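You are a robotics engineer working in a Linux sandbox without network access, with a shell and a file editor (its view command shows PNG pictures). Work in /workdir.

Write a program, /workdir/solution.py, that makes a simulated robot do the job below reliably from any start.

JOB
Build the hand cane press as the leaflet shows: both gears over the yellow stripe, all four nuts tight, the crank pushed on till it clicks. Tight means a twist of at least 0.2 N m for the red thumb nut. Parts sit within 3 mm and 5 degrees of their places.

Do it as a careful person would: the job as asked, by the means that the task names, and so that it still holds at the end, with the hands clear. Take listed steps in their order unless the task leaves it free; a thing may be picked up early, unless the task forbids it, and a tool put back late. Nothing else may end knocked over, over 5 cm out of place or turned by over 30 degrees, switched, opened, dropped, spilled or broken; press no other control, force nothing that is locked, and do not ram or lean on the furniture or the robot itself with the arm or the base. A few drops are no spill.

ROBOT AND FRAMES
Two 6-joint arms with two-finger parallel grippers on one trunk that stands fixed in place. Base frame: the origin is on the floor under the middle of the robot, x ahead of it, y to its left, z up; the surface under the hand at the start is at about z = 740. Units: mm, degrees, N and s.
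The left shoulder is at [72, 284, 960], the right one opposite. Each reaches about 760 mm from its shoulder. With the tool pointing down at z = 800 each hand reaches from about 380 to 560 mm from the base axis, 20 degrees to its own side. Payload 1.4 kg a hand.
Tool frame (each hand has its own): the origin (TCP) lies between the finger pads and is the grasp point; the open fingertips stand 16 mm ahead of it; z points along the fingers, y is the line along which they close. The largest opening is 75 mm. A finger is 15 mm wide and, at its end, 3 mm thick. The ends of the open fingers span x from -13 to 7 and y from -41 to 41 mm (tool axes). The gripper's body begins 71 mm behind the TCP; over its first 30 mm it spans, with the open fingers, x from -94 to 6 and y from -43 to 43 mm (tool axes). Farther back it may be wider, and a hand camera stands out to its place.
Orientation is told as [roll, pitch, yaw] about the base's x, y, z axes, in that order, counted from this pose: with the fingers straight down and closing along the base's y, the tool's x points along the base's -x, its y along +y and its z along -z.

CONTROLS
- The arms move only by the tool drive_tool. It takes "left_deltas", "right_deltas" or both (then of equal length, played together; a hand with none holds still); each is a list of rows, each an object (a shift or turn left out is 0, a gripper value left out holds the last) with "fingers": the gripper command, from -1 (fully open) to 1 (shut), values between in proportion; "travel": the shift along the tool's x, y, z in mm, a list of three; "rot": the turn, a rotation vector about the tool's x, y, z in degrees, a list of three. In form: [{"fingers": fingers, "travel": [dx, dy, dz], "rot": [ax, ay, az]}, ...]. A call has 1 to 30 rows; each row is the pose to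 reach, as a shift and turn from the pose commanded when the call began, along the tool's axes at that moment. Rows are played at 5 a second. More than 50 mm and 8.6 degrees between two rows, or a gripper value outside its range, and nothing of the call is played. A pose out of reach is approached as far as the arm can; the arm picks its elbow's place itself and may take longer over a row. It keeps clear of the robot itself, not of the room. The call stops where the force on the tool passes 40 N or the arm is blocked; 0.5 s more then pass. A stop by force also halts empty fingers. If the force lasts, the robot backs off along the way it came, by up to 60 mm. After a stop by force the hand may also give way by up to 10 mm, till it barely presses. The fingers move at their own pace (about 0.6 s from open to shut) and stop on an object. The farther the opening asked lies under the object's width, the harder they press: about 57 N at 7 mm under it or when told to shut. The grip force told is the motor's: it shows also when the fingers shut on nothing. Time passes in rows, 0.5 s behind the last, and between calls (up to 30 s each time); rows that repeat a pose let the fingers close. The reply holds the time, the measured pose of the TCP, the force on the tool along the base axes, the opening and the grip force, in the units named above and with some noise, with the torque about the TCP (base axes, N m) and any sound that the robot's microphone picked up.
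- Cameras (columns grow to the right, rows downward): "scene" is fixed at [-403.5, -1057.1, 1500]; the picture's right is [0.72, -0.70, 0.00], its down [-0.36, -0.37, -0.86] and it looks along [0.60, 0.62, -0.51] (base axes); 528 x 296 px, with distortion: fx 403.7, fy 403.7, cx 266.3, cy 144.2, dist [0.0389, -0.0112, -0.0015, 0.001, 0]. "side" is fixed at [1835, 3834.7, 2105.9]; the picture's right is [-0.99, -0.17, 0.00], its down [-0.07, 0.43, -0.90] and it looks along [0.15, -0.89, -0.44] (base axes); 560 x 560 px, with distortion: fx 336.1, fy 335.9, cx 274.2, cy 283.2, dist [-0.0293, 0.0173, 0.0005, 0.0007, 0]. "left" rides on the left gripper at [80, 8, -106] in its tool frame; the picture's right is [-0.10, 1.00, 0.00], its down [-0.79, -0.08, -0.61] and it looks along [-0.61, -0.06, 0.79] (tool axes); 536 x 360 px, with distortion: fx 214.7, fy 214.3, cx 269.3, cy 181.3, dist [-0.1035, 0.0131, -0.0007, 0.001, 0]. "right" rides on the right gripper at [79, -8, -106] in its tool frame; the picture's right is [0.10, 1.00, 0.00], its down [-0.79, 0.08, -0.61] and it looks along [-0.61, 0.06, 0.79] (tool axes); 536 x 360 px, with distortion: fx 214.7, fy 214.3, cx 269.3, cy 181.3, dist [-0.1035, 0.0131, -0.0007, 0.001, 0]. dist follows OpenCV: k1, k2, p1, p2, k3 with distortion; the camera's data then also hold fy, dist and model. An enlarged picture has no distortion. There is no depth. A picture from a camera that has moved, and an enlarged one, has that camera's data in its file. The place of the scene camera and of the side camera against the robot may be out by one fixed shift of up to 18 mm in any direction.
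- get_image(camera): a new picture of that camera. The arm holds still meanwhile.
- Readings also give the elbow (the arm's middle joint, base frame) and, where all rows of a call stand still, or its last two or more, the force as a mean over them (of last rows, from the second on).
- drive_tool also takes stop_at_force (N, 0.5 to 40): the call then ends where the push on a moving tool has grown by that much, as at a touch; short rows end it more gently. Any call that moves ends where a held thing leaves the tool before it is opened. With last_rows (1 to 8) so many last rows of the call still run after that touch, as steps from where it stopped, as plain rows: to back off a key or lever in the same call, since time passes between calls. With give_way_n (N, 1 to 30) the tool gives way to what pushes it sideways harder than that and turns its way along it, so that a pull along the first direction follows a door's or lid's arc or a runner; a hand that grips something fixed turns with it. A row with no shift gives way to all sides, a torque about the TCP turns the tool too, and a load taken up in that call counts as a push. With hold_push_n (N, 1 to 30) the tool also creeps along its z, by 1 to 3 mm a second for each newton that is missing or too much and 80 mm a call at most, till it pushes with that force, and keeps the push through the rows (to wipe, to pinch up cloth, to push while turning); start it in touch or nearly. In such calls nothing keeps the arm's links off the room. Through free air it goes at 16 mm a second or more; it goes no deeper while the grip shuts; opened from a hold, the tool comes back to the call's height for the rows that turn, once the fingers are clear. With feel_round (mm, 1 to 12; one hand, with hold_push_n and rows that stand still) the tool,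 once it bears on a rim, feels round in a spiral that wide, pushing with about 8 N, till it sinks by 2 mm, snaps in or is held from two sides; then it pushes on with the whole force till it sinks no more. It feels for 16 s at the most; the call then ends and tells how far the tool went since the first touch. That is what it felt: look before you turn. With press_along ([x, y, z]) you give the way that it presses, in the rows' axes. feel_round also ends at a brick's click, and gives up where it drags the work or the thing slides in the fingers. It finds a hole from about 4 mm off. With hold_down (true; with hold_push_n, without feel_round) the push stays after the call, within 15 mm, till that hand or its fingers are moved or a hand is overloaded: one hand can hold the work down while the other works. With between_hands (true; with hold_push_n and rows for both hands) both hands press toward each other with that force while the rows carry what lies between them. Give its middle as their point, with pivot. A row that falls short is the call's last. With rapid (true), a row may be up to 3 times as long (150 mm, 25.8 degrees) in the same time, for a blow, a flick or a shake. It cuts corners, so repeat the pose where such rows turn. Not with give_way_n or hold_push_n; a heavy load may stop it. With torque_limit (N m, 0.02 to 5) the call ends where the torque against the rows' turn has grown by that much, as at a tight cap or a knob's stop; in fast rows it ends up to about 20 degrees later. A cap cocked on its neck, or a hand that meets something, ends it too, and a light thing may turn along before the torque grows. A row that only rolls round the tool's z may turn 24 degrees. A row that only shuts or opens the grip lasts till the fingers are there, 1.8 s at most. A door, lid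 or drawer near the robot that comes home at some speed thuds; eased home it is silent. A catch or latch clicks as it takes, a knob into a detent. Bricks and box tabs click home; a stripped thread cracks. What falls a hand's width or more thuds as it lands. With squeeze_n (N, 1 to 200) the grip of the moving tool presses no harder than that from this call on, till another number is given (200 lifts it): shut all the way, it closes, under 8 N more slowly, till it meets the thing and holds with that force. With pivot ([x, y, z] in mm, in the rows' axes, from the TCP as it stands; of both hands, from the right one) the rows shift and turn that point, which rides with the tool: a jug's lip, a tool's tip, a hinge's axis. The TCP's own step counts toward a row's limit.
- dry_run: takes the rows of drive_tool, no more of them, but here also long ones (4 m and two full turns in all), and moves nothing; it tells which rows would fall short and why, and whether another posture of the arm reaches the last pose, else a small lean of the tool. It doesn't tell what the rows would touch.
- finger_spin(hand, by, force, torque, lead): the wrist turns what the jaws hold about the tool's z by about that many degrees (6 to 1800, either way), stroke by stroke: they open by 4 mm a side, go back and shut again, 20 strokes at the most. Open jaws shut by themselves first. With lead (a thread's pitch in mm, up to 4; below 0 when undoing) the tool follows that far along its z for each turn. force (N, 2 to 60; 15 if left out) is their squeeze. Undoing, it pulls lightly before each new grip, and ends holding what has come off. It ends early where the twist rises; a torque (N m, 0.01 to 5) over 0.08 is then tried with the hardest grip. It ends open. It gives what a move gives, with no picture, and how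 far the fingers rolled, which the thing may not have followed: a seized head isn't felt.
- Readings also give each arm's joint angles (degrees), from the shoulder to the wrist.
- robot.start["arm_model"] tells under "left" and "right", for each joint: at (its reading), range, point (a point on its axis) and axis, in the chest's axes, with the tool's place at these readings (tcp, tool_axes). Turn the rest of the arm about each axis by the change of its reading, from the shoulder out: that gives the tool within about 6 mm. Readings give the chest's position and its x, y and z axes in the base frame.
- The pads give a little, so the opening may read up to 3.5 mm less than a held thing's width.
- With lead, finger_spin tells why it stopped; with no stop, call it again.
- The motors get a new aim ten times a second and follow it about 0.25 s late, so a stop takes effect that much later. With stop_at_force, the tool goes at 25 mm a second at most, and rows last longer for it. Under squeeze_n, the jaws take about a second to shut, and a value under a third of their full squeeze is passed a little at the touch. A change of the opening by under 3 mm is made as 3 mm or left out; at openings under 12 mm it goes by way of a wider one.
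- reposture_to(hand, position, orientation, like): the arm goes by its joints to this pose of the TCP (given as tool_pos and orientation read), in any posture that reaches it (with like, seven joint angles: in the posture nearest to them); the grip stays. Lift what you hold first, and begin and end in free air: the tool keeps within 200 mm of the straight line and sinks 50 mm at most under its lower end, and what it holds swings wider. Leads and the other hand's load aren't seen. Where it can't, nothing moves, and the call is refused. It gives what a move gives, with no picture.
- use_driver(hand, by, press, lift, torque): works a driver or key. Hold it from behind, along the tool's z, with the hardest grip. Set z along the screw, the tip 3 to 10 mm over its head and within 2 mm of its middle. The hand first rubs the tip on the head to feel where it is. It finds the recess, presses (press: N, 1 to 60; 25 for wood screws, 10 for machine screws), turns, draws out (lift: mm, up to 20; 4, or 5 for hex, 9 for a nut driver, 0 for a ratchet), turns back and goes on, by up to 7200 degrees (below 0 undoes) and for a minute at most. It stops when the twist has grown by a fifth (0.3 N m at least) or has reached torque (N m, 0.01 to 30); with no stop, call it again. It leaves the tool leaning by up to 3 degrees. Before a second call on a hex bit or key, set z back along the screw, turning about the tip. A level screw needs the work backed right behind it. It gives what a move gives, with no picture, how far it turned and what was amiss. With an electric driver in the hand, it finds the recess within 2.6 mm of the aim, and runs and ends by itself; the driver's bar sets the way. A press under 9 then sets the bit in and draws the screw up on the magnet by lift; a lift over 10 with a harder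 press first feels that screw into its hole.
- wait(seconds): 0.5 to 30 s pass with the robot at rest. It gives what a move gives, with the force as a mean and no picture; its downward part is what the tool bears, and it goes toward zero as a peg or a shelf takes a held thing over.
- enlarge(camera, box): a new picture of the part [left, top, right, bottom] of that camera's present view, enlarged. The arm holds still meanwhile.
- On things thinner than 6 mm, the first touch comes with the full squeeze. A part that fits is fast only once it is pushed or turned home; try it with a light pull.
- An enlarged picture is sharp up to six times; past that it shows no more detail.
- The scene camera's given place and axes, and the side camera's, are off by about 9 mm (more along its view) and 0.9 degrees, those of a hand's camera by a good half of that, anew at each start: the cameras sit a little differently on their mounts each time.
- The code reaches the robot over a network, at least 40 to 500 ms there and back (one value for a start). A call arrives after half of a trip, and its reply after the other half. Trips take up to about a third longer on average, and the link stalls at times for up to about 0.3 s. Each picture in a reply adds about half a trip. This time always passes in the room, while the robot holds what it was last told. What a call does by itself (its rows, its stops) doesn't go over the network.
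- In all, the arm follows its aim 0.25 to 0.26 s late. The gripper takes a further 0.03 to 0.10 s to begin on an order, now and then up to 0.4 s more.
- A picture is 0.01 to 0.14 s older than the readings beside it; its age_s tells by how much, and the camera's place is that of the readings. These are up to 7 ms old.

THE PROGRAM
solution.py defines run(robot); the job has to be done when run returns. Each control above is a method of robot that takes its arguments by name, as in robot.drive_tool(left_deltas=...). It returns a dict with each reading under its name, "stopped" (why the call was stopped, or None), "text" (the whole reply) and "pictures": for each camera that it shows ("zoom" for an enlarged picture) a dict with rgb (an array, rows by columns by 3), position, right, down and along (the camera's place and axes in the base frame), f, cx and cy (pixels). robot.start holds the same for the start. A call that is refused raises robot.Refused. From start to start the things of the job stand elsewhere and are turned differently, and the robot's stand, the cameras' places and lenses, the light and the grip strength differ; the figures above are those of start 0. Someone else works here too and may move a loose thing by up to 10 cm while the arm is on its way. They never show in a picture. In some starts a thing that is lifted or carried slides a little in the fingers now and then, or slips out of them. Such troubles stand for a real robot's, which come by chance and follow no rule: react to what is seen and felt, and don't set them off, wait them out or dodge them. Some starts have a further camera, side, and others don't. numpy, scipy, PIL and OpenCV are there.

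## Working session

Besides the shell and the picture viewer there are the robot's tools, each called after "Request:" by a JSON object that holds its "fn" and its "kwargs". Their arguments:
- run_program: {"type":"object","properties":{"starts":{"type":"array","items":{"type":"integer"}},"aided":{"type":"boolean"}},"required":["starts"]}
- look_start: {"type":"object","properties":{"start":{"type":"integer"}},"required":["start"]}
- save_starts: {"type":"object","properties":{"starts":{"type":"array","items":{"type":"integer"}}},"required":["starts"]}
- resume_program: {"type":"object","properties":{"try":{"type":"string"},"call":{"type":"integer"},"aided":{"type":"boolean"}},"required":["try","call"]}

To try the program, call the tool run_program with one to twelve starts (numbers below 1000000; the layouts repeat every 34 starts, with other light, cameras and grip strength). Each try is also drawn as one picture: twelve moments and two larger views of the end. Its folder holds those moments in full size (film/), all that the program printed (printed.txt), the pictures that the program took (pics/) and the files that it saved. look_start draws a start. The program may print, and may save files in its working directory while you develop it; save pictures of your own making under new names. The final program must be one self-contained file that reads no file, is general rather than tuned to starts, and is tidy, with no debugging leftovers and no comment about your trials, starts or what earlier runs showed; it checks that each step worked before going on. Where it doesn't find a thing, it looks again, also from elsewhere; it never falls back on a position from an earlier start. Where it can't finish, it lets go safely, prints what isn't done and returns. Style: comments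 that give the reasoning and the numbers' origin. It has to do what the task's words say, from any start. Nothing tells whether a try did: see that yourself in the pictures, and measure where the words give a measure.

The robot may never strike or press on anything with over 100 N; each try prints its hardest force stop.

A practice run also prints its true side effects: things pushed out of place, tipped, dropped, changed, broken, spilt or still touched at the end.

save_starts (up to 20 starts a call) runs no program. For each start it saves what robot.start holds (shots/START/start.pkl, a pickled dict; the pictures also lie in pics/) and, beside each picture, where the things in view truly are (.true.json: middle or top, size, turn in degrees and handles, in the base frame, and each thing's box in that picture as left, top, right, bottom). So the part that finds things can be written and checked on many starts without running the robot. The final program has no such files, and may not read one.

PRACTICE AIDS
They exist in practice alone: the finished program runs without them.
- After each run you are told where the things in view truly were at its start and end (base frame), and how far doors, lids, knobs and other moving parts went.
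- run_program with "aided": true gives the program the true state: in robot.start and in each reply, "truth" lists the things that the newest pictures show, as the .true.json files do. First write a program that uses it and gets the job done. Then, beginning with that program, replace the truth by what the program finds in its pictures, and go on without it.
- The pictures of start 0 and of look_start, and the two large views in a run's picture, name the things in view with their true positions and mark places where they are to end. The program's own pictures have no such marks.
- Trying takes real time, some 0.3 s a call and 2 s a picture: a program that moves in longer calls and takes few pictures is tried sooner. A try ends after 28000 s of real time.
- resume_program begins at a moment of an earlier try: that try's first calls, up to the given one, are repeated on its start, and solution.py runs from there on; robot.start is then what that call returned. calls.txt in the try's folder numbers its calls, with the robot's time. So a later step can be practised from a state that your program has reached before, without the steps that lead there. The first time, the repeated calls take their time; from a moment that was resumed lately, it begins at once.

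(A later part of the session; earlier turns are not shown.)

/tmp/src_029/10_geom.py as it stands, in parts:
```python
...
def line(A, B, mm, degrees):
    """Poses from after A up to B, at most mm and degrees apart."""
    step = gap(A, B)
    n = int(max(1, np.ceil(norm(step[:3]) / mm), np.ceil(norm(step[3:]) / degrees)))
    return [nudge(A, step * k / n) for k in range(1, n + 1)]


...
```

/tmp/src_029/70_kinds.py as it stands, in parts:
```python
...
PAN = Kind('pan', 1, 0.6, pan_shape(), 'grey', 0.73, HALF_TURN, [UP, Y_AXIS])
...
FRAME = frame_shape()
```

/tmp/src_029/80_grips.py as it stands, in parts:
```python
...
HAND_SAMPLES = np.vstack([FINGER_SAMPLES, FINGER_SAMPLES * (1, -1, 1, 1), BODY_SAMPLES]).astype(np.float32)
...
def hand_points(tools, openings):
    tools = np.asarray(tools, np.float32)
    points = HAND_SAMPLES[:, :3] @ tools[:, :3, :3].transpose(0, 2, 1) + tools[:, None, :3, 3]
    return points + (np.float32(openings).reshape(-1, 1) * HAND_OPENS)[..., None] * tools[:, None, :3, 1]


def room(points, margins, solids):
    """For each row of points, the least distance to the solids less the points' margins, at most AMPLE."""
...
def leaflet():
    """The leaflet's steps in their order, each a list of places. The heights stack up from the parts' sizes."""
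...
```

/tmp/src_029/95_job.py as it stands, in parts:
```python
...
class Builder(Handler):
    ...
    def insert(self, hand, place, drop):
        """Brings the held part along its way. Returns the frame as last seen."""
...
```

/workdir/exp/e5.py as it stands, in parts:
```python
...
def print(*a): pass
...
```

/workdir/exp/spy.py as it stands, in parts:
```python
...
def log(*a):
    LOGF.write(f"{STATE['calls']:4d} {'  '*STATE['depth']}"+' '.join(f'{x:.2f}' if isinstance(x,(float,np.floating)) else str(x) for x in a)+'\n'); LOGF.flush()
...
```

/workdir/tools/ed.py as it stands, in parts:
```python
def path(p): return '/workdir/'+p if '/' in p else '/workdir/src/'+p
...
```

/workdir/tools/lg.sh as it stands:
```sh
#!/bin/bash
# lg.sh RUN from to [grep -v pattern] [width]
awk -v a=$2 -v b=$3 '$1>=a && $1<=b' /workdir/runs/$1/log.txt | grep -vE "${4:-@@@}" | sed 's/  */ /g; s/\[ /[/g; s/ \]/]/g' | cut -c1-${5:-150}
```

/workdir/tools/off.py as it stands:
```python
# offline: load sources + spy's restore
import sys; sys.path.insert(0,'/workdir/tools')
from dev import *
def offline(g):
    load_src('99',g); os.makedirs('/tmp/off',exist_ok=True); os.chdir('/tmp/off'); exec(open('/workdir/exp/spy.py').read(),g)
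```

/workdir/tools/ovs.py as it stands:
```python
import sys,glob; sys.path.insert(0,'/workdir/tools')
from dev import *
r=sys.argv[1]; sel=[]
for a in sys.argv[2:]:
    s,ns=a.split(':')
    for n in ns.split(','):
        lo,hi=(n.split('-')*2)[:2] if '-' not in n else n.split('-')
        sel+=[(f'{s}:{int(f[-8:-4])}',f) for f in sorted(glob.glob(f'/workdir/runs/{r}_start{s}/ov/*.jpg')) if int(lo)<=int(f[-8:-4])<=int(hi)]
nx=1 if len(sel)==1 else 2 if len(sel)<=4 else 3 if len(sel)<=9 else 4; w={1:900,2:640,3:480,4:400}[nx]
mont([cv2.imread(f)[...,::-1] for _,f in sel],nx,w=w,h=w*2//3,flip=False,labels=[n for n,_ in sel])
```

```bash
cd /workdir; grep -n "CHECKPOINT\|MISHAP\|!!" runs/029_start39/log.txt | cut -d: -f2- | sed 's/  */ /g' | cut -c1-130 | head -64; python3 tools/ovs.py 029 39:409,511,536,1418 46:661,841
```

```text
 74 CHECKPOINT survey call 74 t 115.90 cpu 21.41 rss 519 01:47:11
 125 CHECKPOINT near call 125 t 186.20 cpu 25.29 rss 587 01:48:33
 240 MISHAP the pan has slid too far in the fingers
 358 !! drive_tool stopped in row 6 (left hand): the force on the tool passed its limit at 45 N (the readings are from after the s
 361 !! drive_tool stopped in row 3 (left hand): the force on the tool passed its limit at 40 N (the readings are from after the s
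 366 !! drive_tool stopped in row 3 (left hand): the force on the tool passed its limit at 40 N (the readings are from after the s
 369 !! drive_tool stopped in row 3 (left hand): the force on the tool passed its limit at 40 N (the readings are from after the s
 374 !! drive_tool stopped in row 3 (left hand): the force on the tool passed its limit at 46 N (the readings are from after the s
 377 !! drive_tool stopped in row 3 (left hand): the force on the tool passed its limit at 43 N (the readings are from after the s
 389 MISHAP the pan has slid too far in the fingers
 512 CHECKPOINT s0_0 call 512 t 728.50 cpu 38.75 rss 587 02:02:28
 521 !! drive_tool stopped in row 5 (left hand): the held thing left the tool; the commanded pose is now the measured one stopped 
 523 MISHAP the strainer slipped
 574 CHECKPOINT s1_0 call 574 t 819.40 cpu 40.60 rss 587 02:04:28
 586 MISHAP the frame is not where it was
 637 CHECKPOINT s2_0 call 637 t 910.00 cpu 45.68 rss 587 02:07:03
 669 CHECKPOINT s2_1 call 669 t 952.80 cpu 46.84 rss 587 02:08:21
 727 CHECKPOINT s3_0 call 727 t 1039.70 cpu 50.50 rss 587 02:10:42
 762 CHECKPOINT s4_0 call 762 t 1088.20 cpu 52.71 rss 587 02:12:07
 827 CHECKPOINT s4_1 call 827 t 1187.60 cpu 56.78 rss 587 02:14:54
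 864 CHECKPOINT s5_0 call 864 t 1242.30 cpu 59.84 rss 587 02:16:20
 889 CHECKPOINT s6_0 call 889 t 1276.20 cpu 61.09 rss 587 02:17:04
 916 CHECKPOINT s6_1 call 916 t 1311.20 cpu 62.35 rss 587 02:18:07
 940 CHECKPOINT s7_0 call 940 t 1339.50 cpu 63.10 rss 587 02:18:47
 969 CHECKPOINT s7_1 call 969 t 1375.10 cpu 64.04 rss 587 02:19:40
1079 !! drive_tool stopped in row 5 (right hand): the torque grew by the amount asked; the commanded pose is now the measured one 
1089 !! drive_tool stopped in row 16 (right hand): the torque grew by the amount asked; the commanded pose is now the measured one
1101 CHECKPOINT s8_0 call 1101 t 1604.80 cpu 67.89 rss 587 02:26:53
1218 !! drive_tool stopped in row 24 (right hand): the torque grew by the amount asked; the commanded pose is now the measured one
1228 !! drive_tool stopped in row 15 (right hand): the torque grew by the amount asked; the commanded pose is now the measured one
1243 CHECKPOINT s8_1 call 1243 t 1845.20 cpu 71.40 rss 587 02:34:45
1352 !! drive_tool stopped in row 8 (left hand): the torque grew by the amount asked; the commanded pose is now the measured one s
1362 !! drive_tool stopped in row 6 (left hand): the torque grew by the amount asked; the commanded pose is now the measured one s
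1371 CHECKPOINT s8_2 call 1371 t 2070.20 cpu 75.00 rss 587 02:42:46
1411 !! drive_tool None heard: thud
1418 MISHAP the frame is not where it was
1433 MISHAP the frame is not where it was
1448 MISHAP the frame is not where it was
1463 MISHAP the frame is not where it was
1478 MISHAP the frame is not where it was
1493 MISHAP the frame is not where it was
1508 MISHAP the frame is not where it was
1508 CHECKPOINT s8_3 call 1508 t 2348.80 cpu 98.26 rss 587 02:47:26
1721 MISHAP the feed plate would not go in
1773 CHECKPOINT s9_0 call 1773 t 2714.70 cpu 112.55 rss 587 03:02:25
1802 !! drive_tool None heard: snap
1825 CHECKPOINT s10_0 call 1825 t 2791.70 cpu 115.98 rss 587 03:04:59
```

View /workdir/view/a.png

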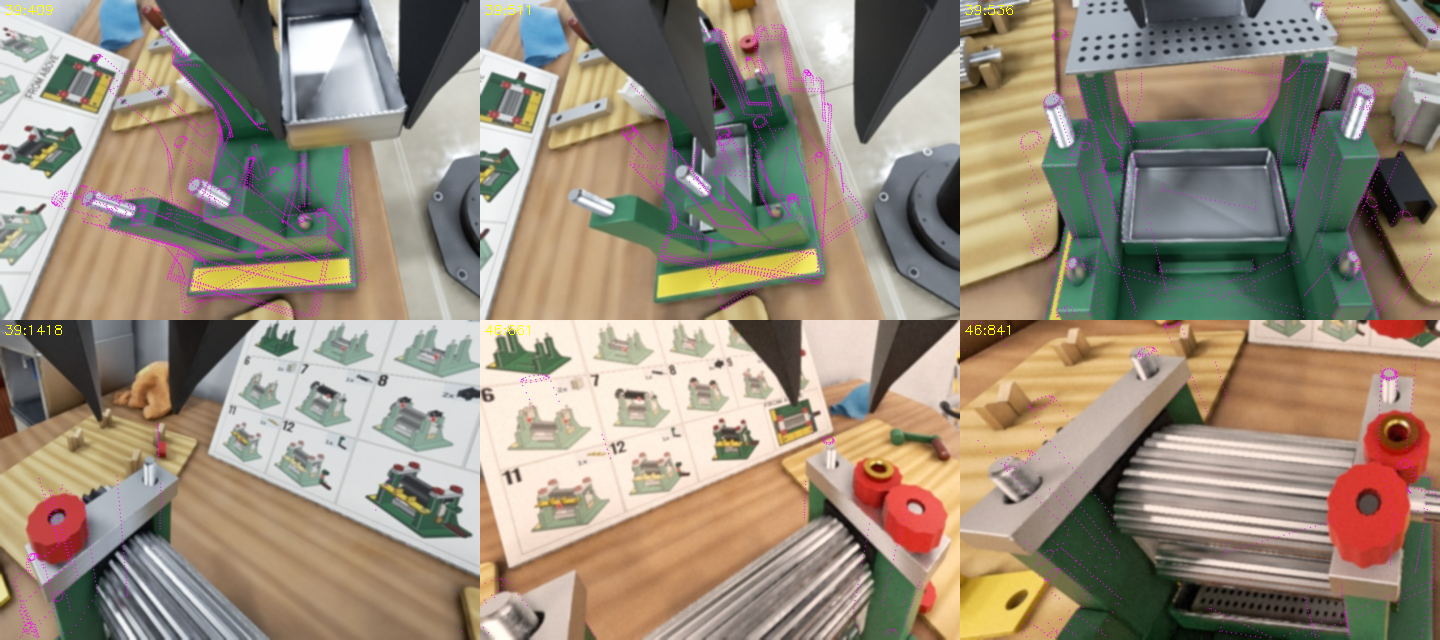

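```bash
cd /workdir; tools/lg.sh 029_start39 125 392 " fit |best|sight|check_hold|-> None|line_up [l-]|advance l|settle" 135 | sed 's/ open [0-9.]*//' | head -150
```

```text
 125 view_frame -> True
 125 CHECKPOINT near call 125 t 186.20 cpu 25.29 rss 587 01:48:33
 125 empty_hands
 125 fit_one (pan>[0. 0. 28.])
 125 put_in (pan>[0. 0. 28.])
 125 fetch (pan>[0. 0. 28.])
 125 take pan@[497.5 354.3 761.5] 1 .
 126 right arch [-20. -8. 92. 78. 0. 0.] miss [-1.8 -2.2 -0.2 -0.2 0.2 -0.3] dq [-0.45, -0.12, 0.14, 0.08, 0.18, -0.25]
 127 left arch [7. 43.7 79. 57.3 -0.2 84.1] miss [3.2 -0. -1.4 0.2 -0.3 -0.2] dq [-0.13, 0.54, -0.58, -0.25, -0.21, 0.04]
 127 inspect left pan@[497.5 354.3 761.5]
 129 recognise pan 0.74
 129 inspect -> True
 130 left glide [487.8 400.9 831.6] miss [-0.8 0.4 1.2 -0.1 0.3 0.3] F [-4.6 -0.3 -0.7]
 131 left glide [487.5 400.9 771.6] miss [-1.1 0.2 -2.2 -0.1 0.2 0.1] F [0.2 0.8 1.1]
 132 left grip 0 -> 57.10 56.8 moved [0.1 -0.1 -0. 0. -0.1 -0.]
 133 left glide [486.6 401. 829.4] miss [-2.7 -0.6 -1.6 -0.1 0.7 0.] F [-1.9 0.1 -5.8]
 134 take -> (472,1)
 134 fetch -> (left,pan>[0. 0. 28.],0.00)
 134 insert left pan>[0. 0. 28.] 0.00
 135 left arch [-44.5 20. 93.6 59. -9.8 44.3] miss [-1.1 0.7 -4.1 -0.4 0.4 -0.2] dq [0.18, -0.21, 1.11, -0.97, 0.58, 0.36]
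 138 left glide [442.8 96.2 930.7] miss [-1.5 1.9 -1.8 0.2 0.5 -0.2] F [-7.6 4.6 -3.3]
 143 HELD line_up [1.1 1.8 180.6] [12.4 -0.3 -0.1] F [0.3 -0.1 -1.5]
 144 left glide [444.7 96.2 918.5] miss [-2. -0.7 0.3 0.1 0.3 -0.2] F [-6.4 5. -2.2]
 145 left glide [444.8 96.2 907.5] miss [0.6 -1.4 5.4 -0.6 -0.8 0.] F [0.8 -0.8 2.2]
 146 left rattle [444.8 96.2 907.5] miss [-1.2 0.2 -0. 0.2 0.2 0.1] F [-8.7 7.2 -2.6]
 147 left glide [445. 96.2 896.5] miss [-0.1 0.1 9.8 -0.2 -0.8 -0.] F [-5.9 3.1 0.3]
 148 left rattle [445. 96.2 896.5] miss [-0.2 0.3 9.8 0.1 -0.7 0.2] F [-9.4 6. 0.6]
 149 left rattle [445. 96.2 896.5] miss [-1. -0. 9.6 0.2 -0.4 0.2] F [0.5 -1. 5.4]
 149 advance -> False
 150 left glide [444.6 96.2 929.6] miss [-0.9 -0.6 1.8 -0.3 -0.3 0.1] F [3.8 -1.3 -0.6]
 153 HELD line_up [2. -0.4 180.3] [11.9 0.1 -0.1] F [1.3 -2. -0.5]
 154 left glide [444.1 92.3 920.5] miss [-0.4 -0.4 0.1 0. -0.2 -0.1] F [-5.8 3.1 -2.2]
 155 left glide [444.2 92.3 910.9] miss [1.2 -1.3 7.7 -0.7 -0.7 0.1] F [-5.3 2.3 -0.8]
 156 left rattle [444.2 92.3 910.9] miss [0.6 -1.5 6.2 -1. -0.1 0.4] F [2.8 -2.3 4.2]
 157 left rattle [444.2 92.3 910.9] miss [-0.3 -1.1 2. -0.9 0.1 0.5] F [-2.3 2.1 2.6]
 158 left glide [444.4 92.3 901.2] miss [2.7 -1.4 11.2 -0.9 -1. -0.4] F [-8.8 5.9 -0.2]
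 159 left rattle [444.4 92.3 901.2] miss [0.4 -1.9 7.7 -1.2 -0.6 0.4] F [1.2 0. 3.8]
 160 left rattle [444.4 92.3 901.2] miss [0. -1.7 5.8 -1.3 -0.4 0.5] F [3.3 -1.7 6.2]
 160 advance -> False
 161 left glide [443.8 94.3 930.1] miss [-1.1 2.6 -0.1 0.1 -0.2 0.1] F [7.1 -4.7 0.8]
 164 left glide [443.3 98.1 932.2] miss [-1.3 -0.8 -0.1 -0.2 -0.2 0.1] F [-3.6 2.7 -1.6]
 167 HELD line_up [-1.4 -1.3 180.4] [12.1 -0.8 -0.2] F [-4.1 3.5 -3.1]
 168 left glide [443.8 98.9 922.2] miss [-0.4 -0.6 2.4 -0.1 -0.3 -0.1] F [-6.2 4. -2.2]
 169 left glide [443.9 98.9 912.6] miss [0.1 -1.3 0.6 0. -0.1 -0.3] F [-4.9 2.9 -2.5]
 170 left glide [444.1 99. 903.] miss [0.2 -1.8 5.7 0. -0.3 -0.3] F [-1.1 -0.4 1.7]
 171 left rattle [444.1 99. 903.] miss [-0.1 -1.8 5.4 0.1 -0.2 -0.3] F [-6.4 4.3 -0.3]
 172 left rattle [444.1 99. 903.] miss [-0.3 -1.5 4.9 0.3 -0.1 -0.3] F [-2.2 1.9 3.]
 172 advance -> False
 173 left glide [443.8 96.9 931.8] miss [2.5 -0.1 -0.2 -0.2 -0.2 0.4] F [10.6 -7. 1.4]
 177 HELD line_up [-0.6 1.1 179.7] [11.9 0.1 0.1] F [3.6 -2.2 0.3]
 178 left glide [444.9 95.1 921.7] miss [-2. -1.1 4.8 -0.3 -0.3 -0.2] F [-0.3 2.4 0.3]
 179 left rattle [444.9 95.1 921.7] miss [-5.8 2.2 -6.7 0.9 1.4 -0.] F [-6. 3.5 -2.7]
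 180 left glide [445. 95.1 912.] miss [0.7 -1.1 1.2 -0.3 -0.5 -0.3] F [-5. 2.9 -2.7]
 181 left glide [445.1 95.1 902.4] miss [-1. -0.2 5.5 -0.4 -0.3 -0.] F [-6.2 4.2 -0.3]
 182 left rattle [445.1 95.1 902.4] miss [-1.9 -0.7 5.3 0. -0.3 -0.] F [-7.3 4.9 -1.]
 183 left rattle [445.1 95.1 902.4] miss [-1.6 -0.2 5. 0.1 -0.1 -0.2] F [1.5 -2.8 5.6]
 183 advance -> False
 184 left glide [443.3 95. 931.3] miss [0.8 -0.9 -0.1 -0.2 -0.3 0.] F [6.9 -4.8 0.8]
 187 HELD line_up [0.4 -1.1 179.5] [12.3 0.1 0.2] F [0.3 0.5 0.2]
 188 left glide [442.2 95.4 922.2] miss [-1.2 -0.1 2.2 0. 0.3 -0.4] F [-6.5 4.3 -3.5]
 189 left glide [442.4 95.4 912.5] miss [-0.5 -0.4 0.3 -0.4 -0. 0.2] F [-3.6 2.5 -0.5]
 190 left glide [442.5 95.4 902.9] miss [0.1 -1.9 5.1 -0.1 -0.2 -0.7] F [-7.4 4.5 -2.3]
 191 left rattle [442.5 95.4 902.9] miss [-1.7 -0.1 5.1 0.1 -0.1 -0.3] F [2.2 -3.2 5.1]
 192 left rattle [442.5 95.4 902.9] miss [-1.7 -0. 4.3 0.1 0.1 -0.2] F [-8. 4.8 1.8]
 192 advance -> False
 193 left glide [443.6 95.5 931.8] miss [0.6 -0.2 -0.7 -0.3 -0.2 0.] F [4.3 -3.9 0.7]
 196 left glide [443.8 90.8 931.5] miss [-2.3 0.4 1.4 -0.1 0.1 0.2] F [-8.5 7.1 -3.4]
 202 HELD line_up [3.9 -0.1 179.8] [11.6 0.2 -0.1] F [-5.5 4. -1.9]
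 203 left glide [444.6 91.3 920.5] miss [1.1 -2.4 6. -0.6 -0.9 -0.2] F [0. 0.1 1.7]
 204 left rattle [444.6 91.3 920.5] miss [-0.1 -1.9 5. -0.9 -0.4 0.4] F [-2.6 2.9 0.7]
 205 left rattle [444.6 91.3 920.5] miss [-0.9 -2.1 2.5 -0.9 0. 0.7] F [-1.5 0.7 2.6]
 206 left glide [444.6 91.3 910.9] miss [2.1 -0.9 11.5 -0.9 -1.4 -0.1] F [-2.1 1.7 2.7]
 207 left rattle [444.6 91.3 910.9] miss [1.1 -1.4 8. -1.2 -0.7 0.3] F [1.9 -2. 4.5]
 208 left rattle [444.6 91.3 910.9] miss [0.6 -1.8 6.7 -1.2 -0.5 0.4] F [3.3 -1.3 4.4]
 208 advance -> False
 209 left glide [444.1 95.3 930.2] miss [0.1 0.6 -2.9 0.2 0.3 -0.2] F [1. 0. -2.4]
 214 HELD line_up [-2.2 0.4 179.8] [12.3 -0.2 0.] F [8.2 -7. 0.9]
 215 left glide [443.7 97.5 920.8] miss [-1.4 -0.3 1.1 -0.2 0. -0.6] F [1.8 -2.8 0.8]
 216 left glide [443.8 97.6 911.1] miss [-0.6 -0.3 1.3 0. -0.1 -0.1] F [-9.4 5.9 -3.]
 217 left glide [443.9 97.6 901.5] miss [-1. -0.4 5.8 -0.3 -0.4 -0.] F [-3.9 1.7 0.]
 218 left rattle [443.9 97.6 901.5] miss [-1.8 -1.5 5.6 -0.2 -0.5 0.] F [-4.4 2.5 0.1]
 219 left rattle [443.9 97.6 901.5] miss [-1.4 -0.4 5.3 0.1 -0.4 -0.3] F [-2.3 0.8 3.7]
 219 advance -> False
 220 left glide [444. 93.5 930.4] miss [-0.6 0.6 1.4 0.2 -0.3 0.3] F [-3.4 5. -3.6]
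 225 HELD line_up [-2.4 -2. 180.6] [11.8 0.3 -0.] F [0.5 -0.3 -1.2]
 226 left glide [444. 93.4 920.2] miss [-0.2 -2.2 0.6 -0.1 -0.2 -0.1] F [-9.1 6.8 -3.8]
 227 left glide [444. 93.4 910.6] miss [1.1 -2.3 7.8 -1.1 -0.7 -0.3] F [-6.2 3.9 -0.1]
 228 left rattle [444. 93.4 910.6] miss [-0.3 -3.8 6.7 -1.2 -0.4 0.3] F [-7.9 5.6 -1.]
 229 left rattle [444. 93.4 910.6] miss [-0. -3.7 4.4 -1.3 0.2 0.3] F [-4.4 3.7 1.9]
 229 advance -> False
 230 left glide [443.9 93.4 929.9] miss [1. -1.2 -3.6 0.4 -0.1 0.5] F [8.2 -4.6 0.7]
 235 HELD line_up [-0.4 2.3 179.3] [11.7 0.3 0.3] F [2.3 -2. -0.5]
 236 left glide [447.6 92. 920.4] miss [2.1 -1.9 1.9 -0.5 -0.5 -0.1] F [-9.8 6.4 -3.7]
 237 left glide [447.7 92. 910.8] miss [-0.3 -1.1 7.8 -0.6 -0.5 0.1] F [-10.2 6.4 -0.3]
 238 left rattle [447.7 92. 910.8] miss [-0.3 -3.9 7.1 -1. -0.1 0.] F [-0.1 0. 3.6]
 239 left rattle [447.7 92. 910.8] miss [-0.3 -3.8 6.2 -1.3 0.2 0.] F [4.9 -3.2 6.2]
 239 advance -> False
 240 left glide [444.4 93.7 930.1] miss [2.9 -1.2 0.9 0.1 -0.2 0.3] F [11.4 -7.9 2.3]
 240 MISHAP the pan has slid too far in the fingers
 240 empty_hands
 242 put_down left T[497.2 358.2 763.3]
 243 left arch [5.3 46.6 75.1 60.9 -6.9 83.5] miss [-0.2 0.3 -1.1 0.1 0.1 -0.] dq [0.01, 0.11, 0.09, -0.14, -0.07, 0.01]
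 245 left glide [488.6 403.2 773.1] miss [0.4 1.9 1.8 0.2 -0.3 0.3] F [0.6 0.4 1.5]
 246 left glide [488.6 403.2 767.1] miss [2.2 -0.3 4.6 -0.2 -0.6 0.1] F [-2.2 0.8 4.3]
 246 let_go left
 248 left grip 69.10 -> 69.10 0.1 moved [-0. 0.1 0. 0.1 0. -0.]
 249 left glide [490.6 403.6 830.] miss [-0.7 0.2 -1.4 -0.2 0.1 0.] F [0.7 -0.1 -3.7]
 249 fit_one (pan>[0. 0. 28.])
 249 put_in (pan>[0. 0. 28.])
 249 fetch (pan>[0. 0. 28.])
 249 take pan@[499.5 357.9 763.] 1 .
 250 left arch [6.9 44. 78.2 57.8 -1.7 -96.] miss [-0.7 1.1 -1.5 -0.1 -0. 0.3] dq [0.18, -0.05, 0.47, -0.43, 0.09, -0.07]
 250 inspect left pan@[499.5 357.9 763.]
 252 recognise pan 0.71
 252 inspect -> True
 253 left glide [515.8 307.5 832.1] miss [-1.2 -2. 0.2 -0.3 0.3 -0.5] F [-7.3 -1.5 -1.3]
 254 left glide [514.8 307.3 772.1] miss [-1.5 0.2 -0.1 0.1 0. 0.1] F [-1.6 0.5 1.9]
 255 left grip 0 -> 57.10 56.7 moved [-0. -0.1 -0.2 -0.1 -0. 0.]
 256 left glide [513.2 307.3 831.7] miss [-1.6 -0.5 -3.4 -0.1 0.7 -0.] F [-1.8 -0.9 -4.2]
 257 take -> (472,1)
 257 fetch -> (left,pan>[0. 0. 28.],0.00)
 257 insert left pan>[0. 0. 28.] 0.00
 259 left arch [-43.3 17.1 96.2 56.6 -6.9 46.8] miss [-0.6 -0.8 -0.2 -0.3 0.1 0.3] dq [-0.01, 0.01, -0.02, -0.03, 0.25, -0.33]
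 262 left glide [441.9 96.5 933.7] miss [-1.9 1.4 0. 0.4 0.3 -0.3] F [-3. 1.8 -1.2]
 267 HELD line_up [-0.6 -0.7 179.9] [11.9 -0.1 -0.1] F [1.8 -1. -0.2]
 268 left glide [443.9 97.4 922.] miss [0.7 -1.3 0.5 -0.1 -0.1 0.] F [-10.6 6. -4.4]
 269 left glide [444.1 97.4 911.] miss [0.1 -0.1 -1.7 0. 0.4 0.3] F [-8.2 5.6 -4.6]
 270 left glide [444.4 97.4 900.] miss [-0.1 -1.4 7.4 0.3 -0.3 -0.2] F [-2.3 0.3 2.4]
 271 left rattle [444.4 97.4 900.] miss [-0.3 -0.7 7.4 0.3 -0.2 0.2] F [-1. -0.9 1.4]
 272 left rattle [444.4 97.4 900.] miss [-0.6 -0.4 7.2 0.1 -0.4 -0.1] F [-2.7 1.8 4.6]
 272 advance -> False
 273 left glide [443.7 97.4 933.] miss [1.3 0.4 -0.3 -0.3 -0.3 0.4] F [0.1 2.2 -1.2]
 276 left glide [442.6 93. 933.4] miss [-1.9 0.5 0.1 -0.2 0.2 0.] F [-10.1 7.3 -4.1]
 282 HELD line_up [1.6 -1.7 179.] [11.9 -0. 0.2] F [2.7 -2. -0.2]
 283 left glide [443.9 94.5 922.5] miss [-1.1 2.3 0.3 0.1 0.2 -0.1] F [-5.7 1.7 -2.2]
 284 left glide [444.2 94.5 911.5] miss [0.1 0.2 4.5 -0.4 -0.5 0.] F [-9.2 6.5 -4.3]
 285 left rattle [444.2 94.5 911.5] miss [-2.8 2.5 -2.3 0.5 0.5 0.1] F [1.3 -0.7 0.7]
 286 left glide [444.4 94.5 900.5] miss [-0.1 0.9 6.7 -0.1 -0.4 -0.2] F [-2.5 0. 1.4]
 287 left rattle [444.4 94.5 900.5] miss [-0.6 0.8 6.5 0.1 -0.5 0.1] F [-1.2 -0.1 4.]
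 288 left rattle [444.4 94.5 900.5] miss [-0.6 1.3 6.5 0.2 -0.4 0.1] F [-4. 1.8 2.9]
 288 advance -> False
 289 left glide [443.4 96.5 933.5] miss [1.8 1.1 3.5 -0.2 -0.6 0.5] F [5.4 -3.9 0.6]
 292 left glide [442.8 96.8 933.4] miss [1.1 0.3 3. -0.3 -0.3 -0.1] F [-0.3 1.7 -0.8]
 298 HELD line_up [-1.1 -0.9 178.4] [12. 0. -0.2] F [-1.7 0.4 -2.]
 299 left glide [443.4 98.2 922.4] miss [-1.2 0.6 1.7 0.3 0.1 0.] F [-3.3 2. -1.5]
 300 left glide [443.6 98.3 911.4] miss [-0.9 0.4 11.9 -0.1 -1.1 0.] F [-2.8 0.2 3.8]
 301 left rattle [443.6 98.3 911.4] miss [-1.2 0.5 11.8 -0.2 -1. 0.] F [-9.4 5.3 0.9]
 302 left rattle [443.6 98.3 911.4] miss [-1.1 0.4 11.4 -0.1 -0.8 -0.1] F [-3.9 2. 4.8]
 302 advance -> False
 303 left glide [443.4 96.2 933.4] miss [-2.2 1. -6.7 0.4 0.7 0.2] F [4.4 -3.5 -1.7]
```

```bash
cd /workdir; tools/lg.sh 029_start39 335 512 " fit |best|sight|check_hold|-> None|line_up [l-]|advance l|settle" 125 | sed 's/ open [0-9.]*//' | grep -v "rattle.*F \[.* [0-3]\.[0-9]*\]$" | head -120 | awk 'NR<45 || /HELD|advance|take|MISH|insert|bed|check/'; python3 tools/ovs.py 029 39:129,134,141,142,257,266
```

```text
 338 HELD line_up [3.3 0.6 179.8] [12.1 -0.1 0.1] F [1.8 -2.4 0.5]
 339 left glide [444.1 91.4 923.] miss [-1.7 -1.2 1.6 -0.1 0. -0.3] F [-7. 4.1 -3.5]
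 340 left glide [444.4 91.4 912.] miss [-0.6 -0.7 8.9 -1. -0.3 0.1] F [-7.5 4.9 0.]
 341 left rattle [444.4 91.4 912.] miss [-0.5 0. 5. -0.7 0. 0.3] F [-9.6 7.9 -1.5]
 343 left glide [444.6 91.4 901.] miss [-0.1 -0.6 8.8 -0.5 -0.7 -0.1] F [-8.7 5.5 -0.4]
 346 left glide [444.9 91.5 890.] miss [-0.6 -0.3 7.4 -0.5 -0.5 -0.1] F [-3. 2.5 1.1]
 349 left glide [445.1 91.5 879.] miss [0.8 -1.1 10.1 -0.4 -0.8 -0.3] F [-6.1 4.7 0.]
 352 left glide [445.4 91.5 868.] miss [-1.4 -0.4 12.8 -0.3 -0.2 -0.7] F [-8.5 8.1 2.1]
 353 left rattle [445.4 91.5 868.] miss [-2.3 0.2 5.4 -0.6 0.4 0.1] F [-2.2 3.6 4.7]
 354 left rattle [445.4 91.5 868.] miss [-4.4 1.7 -12. 0.5 1.3 0.2] F [-0.1 0.5 -0.2]
 355 left glide [445.6 91.5 856.9] miss [-3.8 2.6 -1.7 0. 0.7 0.2] F [-11.4 6.9 -2.8]
 355 advance -> True
 358 !! drive_tool stopped in row 6 (left hand): the force on the tool passed its limit at 45 N (the readings are from after 
 360 left glide [443.4 99.9 879.1] miss [-1.8 -12.9 -21.5 -16.7 4.5 -0.] F [10.7 -7. 2.5]
 361 !! drive_tool stopped in row 3 (left hand): the force on the tool passed its limit at 40 N (the readings are from after 
 366 !! drive_tool stopped in row 3 (left hand): the force on the tool passed its limit at 40 N (the readings are from after 
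 368 left glide [443.8 93. 880.6] miss [7. -3.7 -33.1 -18.6 4.4 -0.6] F [5.6 -3.6 1.1]
 369 !! drive_tool stopped in row 3 (left hand): the force on the tool passed its limit at 40 N (the readings are from after 
 374 !! drive_tool stopped in row 3 (left hand): the force on the tool passed its limit at 46 N (the readings are from after 
 376 left glide [446.5 93.6 880.8] miss [36.5 -0.2 -37.6 -16.3 -1. -2.] F [-0.1 -0.2 -0.5]
 377 !! drive_tool stopped in row 3 (left hand): the force on the tool passed its limit at 43 N (the readings are from after 
 382 left glide [448.5 93.2 879.5] miss [49.8 -13.2 -31.2 -13. -7.2 -0.8] F [-1.4 16.5 2.9]
 383 HELD line_up [20. 54.9 83.9] [7.9 -12.8 -0.7] F [-6.9 18.1 7.9]
 384 left glide [448.5 93.3 869.4] miss [52.7 -19.7 -17.7 -11.8 -10.1 -1.1] F [1.7 15.2 11.3]
 385 left glide [448.5 93.3 859.2] miss [53.2 -19.5 -8.7 -11.8 -10. -1.] F [-7.3 20.9 15.1]
 386 left glide [448.4 93.4 849.] miss [53.5 -18.9 2.5 -12. -9.9 -1.3] F [3.3 14.6 8.5]
 387 left rattle [448.4 93.4 849.] miss [53. -18.9 2.1 -11.9 -10.2 -1.2] F [0.6 17.5 9.5]
 388 left rattle [448.4 93.4 849.] miss [53.1 -19.8 2. -11.8 -10.1 -1.3] F [3.3 16. 11.1]
 388 advance -> False
 389 left glide [448.5 93.2 879.5] miss [53.6 -19.5 -27.3 -11.8 -10.2 -1.2] F [-0.4 16.1 6.9]
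 389 MISHAP the pan has slid too far in the fingers
 389 empty_hands
 391 put_down left T[505. 350. 763.2]
 392 left arch [-1.9 51.1 69.3 66.8 -26.9 74.2] miss [-4.1 -6.1 -3.1 0.4 -0.1 -0.] dq [-0.91, -0.55, 1.97, -1.01, -0.33, -1.0
 394 left glide [493.1 398.1 795.6] miss [-2.4 -5.3 -2.4 0.6 1. -0.2] F [-3.8 0.1 1.1]
 395 left glide [493.1 398.1 789.6] miss [-1.3 -4.9 2.3 0.3 0.6 -0.2] F [-3.8 -0.1 0.2]
 395 let_go left
 397 left grip 69.10 -> 69.30 0.0 moved [2.2 -0.1 1.3 0.1 -0.3 0.1]
 398 left glide [492.8 398.1 852.6] miss [0.9 -5.5 0.1 0.7 0.5 -0.4] F [-2.1 0.3 -2.4]
 398 fit_one (pan>[0. 0. 28.])
 398 put_in (pan>[0. 0. 28.])
 398 fetch (pan>[0. 0. 28.])
 398 take pan@[503.2 345.2 763.1] 1 .
 399 left arch [6.3 46.5 73.7 61.2 1.3 -96.3] miss [-0.9 -1.5 -3.6 0.4 0.6 -0.1] dq [-0.36, 0.57, -0.27, 0.29, -0.5, -0.29]
 406 take -> (472,1)
 406 insert left pan>[0. 0. 28.] 0.00
 420 HELD line_up [0.3 -1.4 178.4] [11.8 0.2 -0.] F [-5.8 4.3 -3.8]
 424 advance -> False
 431 HELD line_up [2.2 0.2 180.2] [11.9 -0.2 -0.4] F [0.8 -0.5 -0.6]
 438 advance -> True
 443 HELD line_up [1.9 0.8 103.] [0.4 -0.5 0.1] F [-4.4 2.8 -2.7]
 449 advance -> True
 454 HELD line_up [2.7 1.7 42.4] [0.4 -0.6 0.] F [5.3 -5.4 -1.2]
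 458 advance -> False
 468 HELD line_up [3.1 -0.1 42.8] [0.1 -0.2 0.1] F [4.8 -4.7 -1.9]
 473 advance -> False
 487 HELD line_up [2.5 -0.3 41.7] [0.1 -1. -0.2] F [-3.2 -1.4 -3.3]
 493 advance -> False
 499 HELD line_up [2.9 3.4 42.7] [0.2 -1.1 -0.1] F [0.5 -3.2 -0.8]
 505 advance -> True
 505 insert -> T[454.8 50. 745.6]
 505 HELD insert [3.3 2.9 29.4] [0.2 -0.6 -0.1] F [-2.3 -1.1 0.6]
 505 bed left pan>[0. 0. 28.] T[454.8 50. 745.6]
 510 check_place left pan>[0. 0. 28.]
 512 take strainer@[534.1 219.6 758.7] 1 .
```

View /workdir/view/a.png

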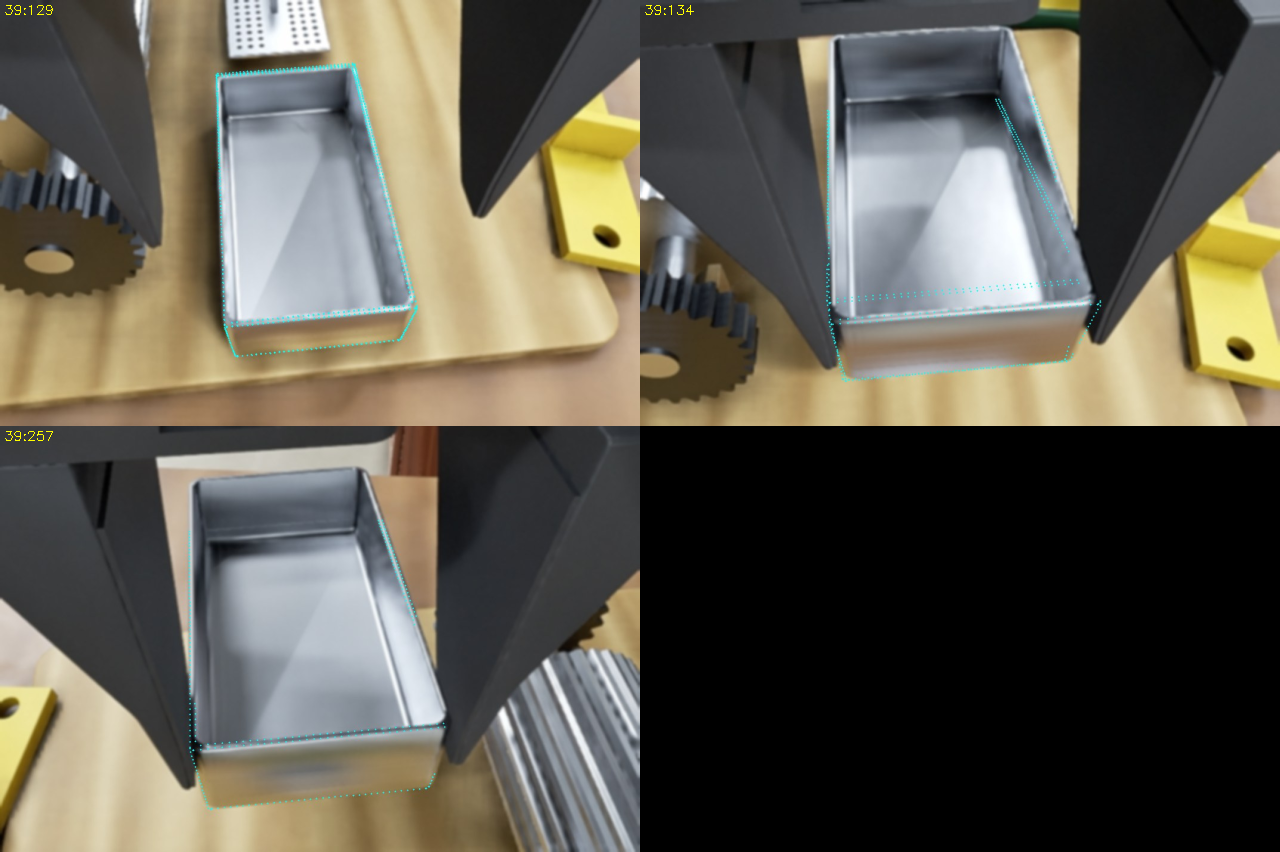

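```bash
cd /workdir; cat > /tmp/t1.py <<'E'
import sys; sys.path.insert(0,'/workdir/tools')
from off import *
offline(globals())
import re
for d in sorted(glob.glob('/workdir/runs/02[6-9]_start*')):
    L=open(d+'/log.txt').read().split('\n'); cur=None
    for k,l in enumerate(L):
        w=l.split()
        if len(w)>3 and w[1]=='take' and w[2]=='->' and w[3]!='None': g=eval(w[3])
        if len(w)>3 and w[1]=='insert' and w[3].startswith('pan'): cur=[d[-11:],w[0],w[2],g,0]
        if cur and 'advance -> False' in l: cur[4]+=1
        if cur and ('insert ->' in l or 'MISHAP' in l):
            G=PAN.grips[cur[3]]; pl=leaflet()[0][0]
            corners=[*pl.way,pl.pose]; poses=[T for a,b in zip(corners[1:],corners[2:]) for T in line(a,b,10,5)]
            c=room(hand_points(np.array(poses)@G,PAN.widths[cur[3][0]]+0),HAND_SAMPLES[:,3],[(FRAME,np.eye(4))])
            print(*cur,'tcp',G[:3,3].round(0),'z',G[:3,2].round(2),'x',G[:3,0].round(1),'clear',c.min().round(1),'at',poses[c.argmin()][2,3].round(),'MISHAP' if 'MISHAP' in l else ''); cur=None
E
python3 /tmp/t1.py
```

```text
026_start11 88 left (431, 1) 0 tcp [-40.   0.   7.] z [ 0.  0. -1.] x [-1.  0.  0.] clear -0.2 at 77.0 
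026_start13 117 left (472, 1) 3 tcp [-44.   0.   7.] z [ 0.  0. -1.] x [-1.  0.  0.] clear 3.3 at 77.0 MISHAP
026_start13 205 left (472, 1) 1 tcp [-44.   0.   7.] z [ 0.  0. -1.] x [-1.  0.  0.] clear 3.3 at 77.0 
026_start14 98 left (472, 1) 0 tcp [-44.   0.   7.] z [ 0.  0. -1.] x [-1.  0.  0.] clear 3.3 at 77.0 
026_start16 94 left (472, 1) 1 tcp [-44.   0.   7.] z [ 0.  0. -1.] x [-1.  0.  0.] clear 3.3 at 77.0 
026_start18 113 left (472, 1) 0 tcp [-44.   0.   7.] z [ 0.  0. -1.] x [-1.  0.  0.] clear 3.3 at 77.0 
026_start19 100 left (472, 1) 0 tcp [-44.   0.   7.] z [ 0.  0. -1.] x [-1.  0.  0.] clear 3.3 at 77.0 
/026_start6 97 left (472, 1) 1 tcp [-44.   0.   7.] z [ 0.  0. -1.] x [-1.  0.  0.] clear 3.3 at 77.0 
/026_start7 91 left (472, 1) 0 tcp [-44.   0.   7.] z [ 0.  0. -1.] x [-1.  0.  0.] clear 3.3 at 77.0 
/026_start8 100 left (472, 1) 2 tcp [-44.   0.   7.] z [ 0.  0. -1.] x [-1.  0.  0.] clear 3.3 at 77.0 MISHAP
/026_start8 141 left (472, 1) 1 tcp [-44.   0.   7.] z [ 0.  0. -1.] x [-1.  0.  0.] clear 3.3 at 77.0 
029_start35 100 left (472, 1) 1 tcp [-44.   0.   7.] z [ 0.  0. -1.] x [-1.  0.  0.] clear 3.3 at 77.0 
029_start36 98 left (472, 1) 0 tcp [-44.   0.   7.] z [ 0.  0. -1.] x [-1.  0.  0.] clear 3.3 at 77.0 
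029_start37 116 left (472, 1) 0 tcp [-44.   0.   7.] z [ 0.  0. -1.] x [-1.  0.  0.] clear 3.3 at 77.0 
029_start38 116 left (472, 1) 1 tcp [-44.   0.   7.] z [ 0.  0. -1.] x [-1.  0.  0.] clear 3.3 at 77.0 
029_start39 134 left (472, 1) 9 tcp [-44.   0.   7.] z [ 0.  0. -1.] x [-1.  0.  0.] clear 3.3 at 77.0 MISHAP
029_start39 257 left (472, 1) 6 tcp [-44.   0.   7.] z [ 0.  0. -1.] x [-1.  0.  0.] clear 3.3 at 77.0 MISHAP
029_start39 406 left (472, 1) 4 tcp [-44.   0.   7.] z [ 0.  0. -1.] x [-1.  0.  0.] clear 3.3 at 77.0 
029_start43 118 left (472, 1) 0 tcp [-44.   0.   7.] z [ 0.  0. -1.] x [-1.  0.  0.] clear 3.3 at 77.0 MISHAP
029_start43 131 left (472, 1) 1 tcp [-44.   0.   7.] z [ 0.  0. -1.] x [-1.  0.  0.] clear 3.3 at 77.0 
029_start44 94 left (472, 1) 4 tcp [-44.   0.   7.] z [ 0.  0. -1.] x [-1.  0.  0.] clear 3.3 at 77.0 
029_start46 116 left (472, 1) 0 tcp [-44.   0.   7.] z [ 0.  0. -1.] x [-1.  0.  0.] clear 3.3 at 77.0 
029_start51 115 left (472, 1) 3 tcp [-44.   0.   7.] z [ 0.  0. -1.] x [-1.  0.  0.] clear 3.3 at 77.0 MISHAP
029_start51 195 left (472, 1) 0 tcp [-44.   0.   7.] z [ 0.  0. -1.] x [-1.  0.  0.] clear 3.3 at 77.0 
029_start55 109 left (472, 1) 0 tcp [-44.   0.   7.] z [ 0.  0. -1.] x [-1.  0.  0.] clear 3.3 at 77.0 MISHAP
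029_start55 123 left (472, 1) 0 tcp [-44.   0.   7.] z [ 0.  0. -1.] x [-1.  0.  0.] clear 3.3 at 77.0 
```

```bash
cd /workdir; for a in "029_start43 118 131" "029_start55 109 123" "029_start51 150 195" ; do set -- $a; echo == $1; tools/lg.sh $1 $2 $3 " fit |sight|-> None|line_up [l-]|advance l|settle|arch|rattle" 120 | sed 's/ open [0-9.]*//' | grep -B9 -m1 MISHAP; done
```

```text
== 029_start43
 118 best pan 0.25 0.61 [-0.5 -1. -4.3 1.2 -0.6 -0.6]
 118 best pan 0.30 0.59 [0.4 -3.2 0.5 -6.1 -0.1 -2.1]
 118 best pan 0.34 0.69 [0.8 -4.5 3.7 -6.2 -1.1 0.]
 118 best pan 0.21 0.72 [-0.1 -1.1 0.3 -1.3 0.7 -1.6]
 118 check_hold -> False
 118 take -> (472,1)
 118 fetch -> (left,pan>[0. 0. 28.],0.00)
 118 insert left pan>[0. 0. 28.] 0.00
 119 !! drive_tool stopped in row 1 (left hand): the held thing left the tool; the commanded pose is now the measured on
 121 MISHAP the pan slipped
== 029_start55
 109 best pan 0.84 0.94 [1.4 -1.4 0.8 0.4 -1.2 0.5]
 109 check_hold -> True
 109 take -> (472,1)
 109 fetch -> (left,pan>[0. 0. 28.],0.00)
 109 insert left pan>[0. 0. 28.] 0.00
 110 !! drive_tool stopped in row 4 (left hand): the held thing left the tool; the commanded pose is now the measured on
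 112 MISHAP the pan slipped
== 029_start51
 174 !! drive_tool None the left forearm leant on something, up to 5 N
 174 left glide [439.9 17.3 778.7] miss [2.5 -0.6 4.1 -0.4 -0.6 0.2] F [7.3 -6.7 2.2]
 175 !! drive_tool None the left forearm leant on something, up to 6 N
 176 !! drive_tool None the left forearm leant on something, up to 7 N
 176 left glide [439.8 17.3 771.7] miss [4. -1.7 8.4 -0.7 -1.1 0.1] F [5.3 -2.5 2.1]
 177 !! drive_tool None the left forearm leant on something, up to 6 N
 178 !! drive_tool None the left forearm leant on something, up to 10 N
 178 advance -> False
 179 left glide [439.9 17.3 785.7] miss [1.8 2. -4.4 0.1 0. 0.] F [-2.3 2.1 -2.6]
 179 MISHAP the pan has slid too far in the fingers
```

```bash
cd /workdir; cat > /tmp/t2.py <<'E'
import glob,re,numpy as np
for d in sorted(glob.glob('/workdir/runs/02[6-9]_start*')):
    L=open(d+'/log.txt').read().split('\n'); cur=None; out=[]
    for k,l in enumerate(L):
        w=l.split()
        if len(w)>3 and w[1]=='insert' and w[3].startswith('pan'): cur=True; out.append('|')
        if cur and 'HELD line_up' in l: h=[float(v) for v in l.split('[')[1].split(']')[0].split()]; z=None
        if cur and ' glide ' in l or cur and ' rattle ' in l:
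            try: last=float(l.split('[')[1].split(']')[0].split()[2])+float(l.split('[')[2].split(']')[0].split()[2])
            except: pass
        if cur and len(w)>2 and w[1]=='advance' and w[2]!='->': z0=float(l.split('[')[1].split(']')[0].split()[2])
        if cur and 'advance ->' in l: out.append(f"{h[0]:.0f},{h[1]:.0f}@{h[2]:.0f}"+('+' if 'True' in l else f'x{last-740-7-4:.0f}'))
        if cur and ('insert ->' in l or 'MISHAP' in l): cur=None
    if out: print(d[-11:],' '.join(out))
E
python3 /tmp/t2.py
```

```text
026_start11 | 0,2@179+ -1,-0@102+ -1,1@42+
026_start13 | 1,-1@181+ 0,0@106+ -0,0@41x31 1,-1@42x35 1,3@44x43 | -0,0@180+ 1,-1@102+ -1,-1@42x26 1,-0@42+
026_start14 | 1,0@180+ -0,-0@103+ 0,0@42+
026_start16 | -0,-1@179+ 0,1@103+ -0,0@41x28 2,-1@42+
026_start18 | -2,1@178+ -0,-0@102+ -1,1@43+
026_start19 | -1,0@178+ 0,-0@102+ -0,-1@41+
/026_start6 | -0,1@180+ -0,-2@102+ 0,0@42x27 1,-0@42+
/026_start7 | 0,-0@181+ -0,-1@101+ -1,-2@43+
/026_start8 | -0,-0@179x160 2,-1@180x162 | 0,1@181+ 2,1@104+ -0,-0@43x32 1,0@42+
029_start35 | -0,-0@179+ 0,-0@104+ 0,0@42x28 2,-0@42+
029_start36 | -1,-2@179+ 1,-0@104+ 1,2@42+
029_start37 | -0,-1@179+ -0,-0@103+ -0,0@42+
029_start38 | 0,0@180+ 0,0@104+ 0,1@42x31 2,-2@41+
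029_start39 | 1,2@181x155 2,-0@180x156 -1,-1@180x157 -1,1@180x156 0,-1@180x156 4,-0@180x167 -2,0@180x156 -2,-2@181x164 -0,2@179x166 | -1,-1@180x156 2,-2@179x156 -1,-1@178x172 -1,2@180x156 1,0@178x156 3,1@180+ 20,55@84x100 | 0,-1@178x168 2,0@180+ 2,1@103+ 3,2@42x32 3,-0@43x32 2,-0@42x32 3,3@43+
029_start43 | | 0,-0@179+ 0,0@103+ -0,0@41x29 2,-0@43+
029_start44 | -0,1@180+ 0,-1@104+ 0,0@41x27 1,0@43x27 -2,-1@42x27 -1,2@42x27 0,-2@42+
029_start46 | -1,-1@178+ -0,1@102+ -0,1@41+
029_start51 | 0,1@178x158 3,1@181x158 -2,-1@180+ -0,0@104+ 0,1@42x26 | 0,-1@180+ 1,0@104+ 1,-1@41+
029_start55 | | 0,0@181+ 0,0@103+ 1,1@42+
```

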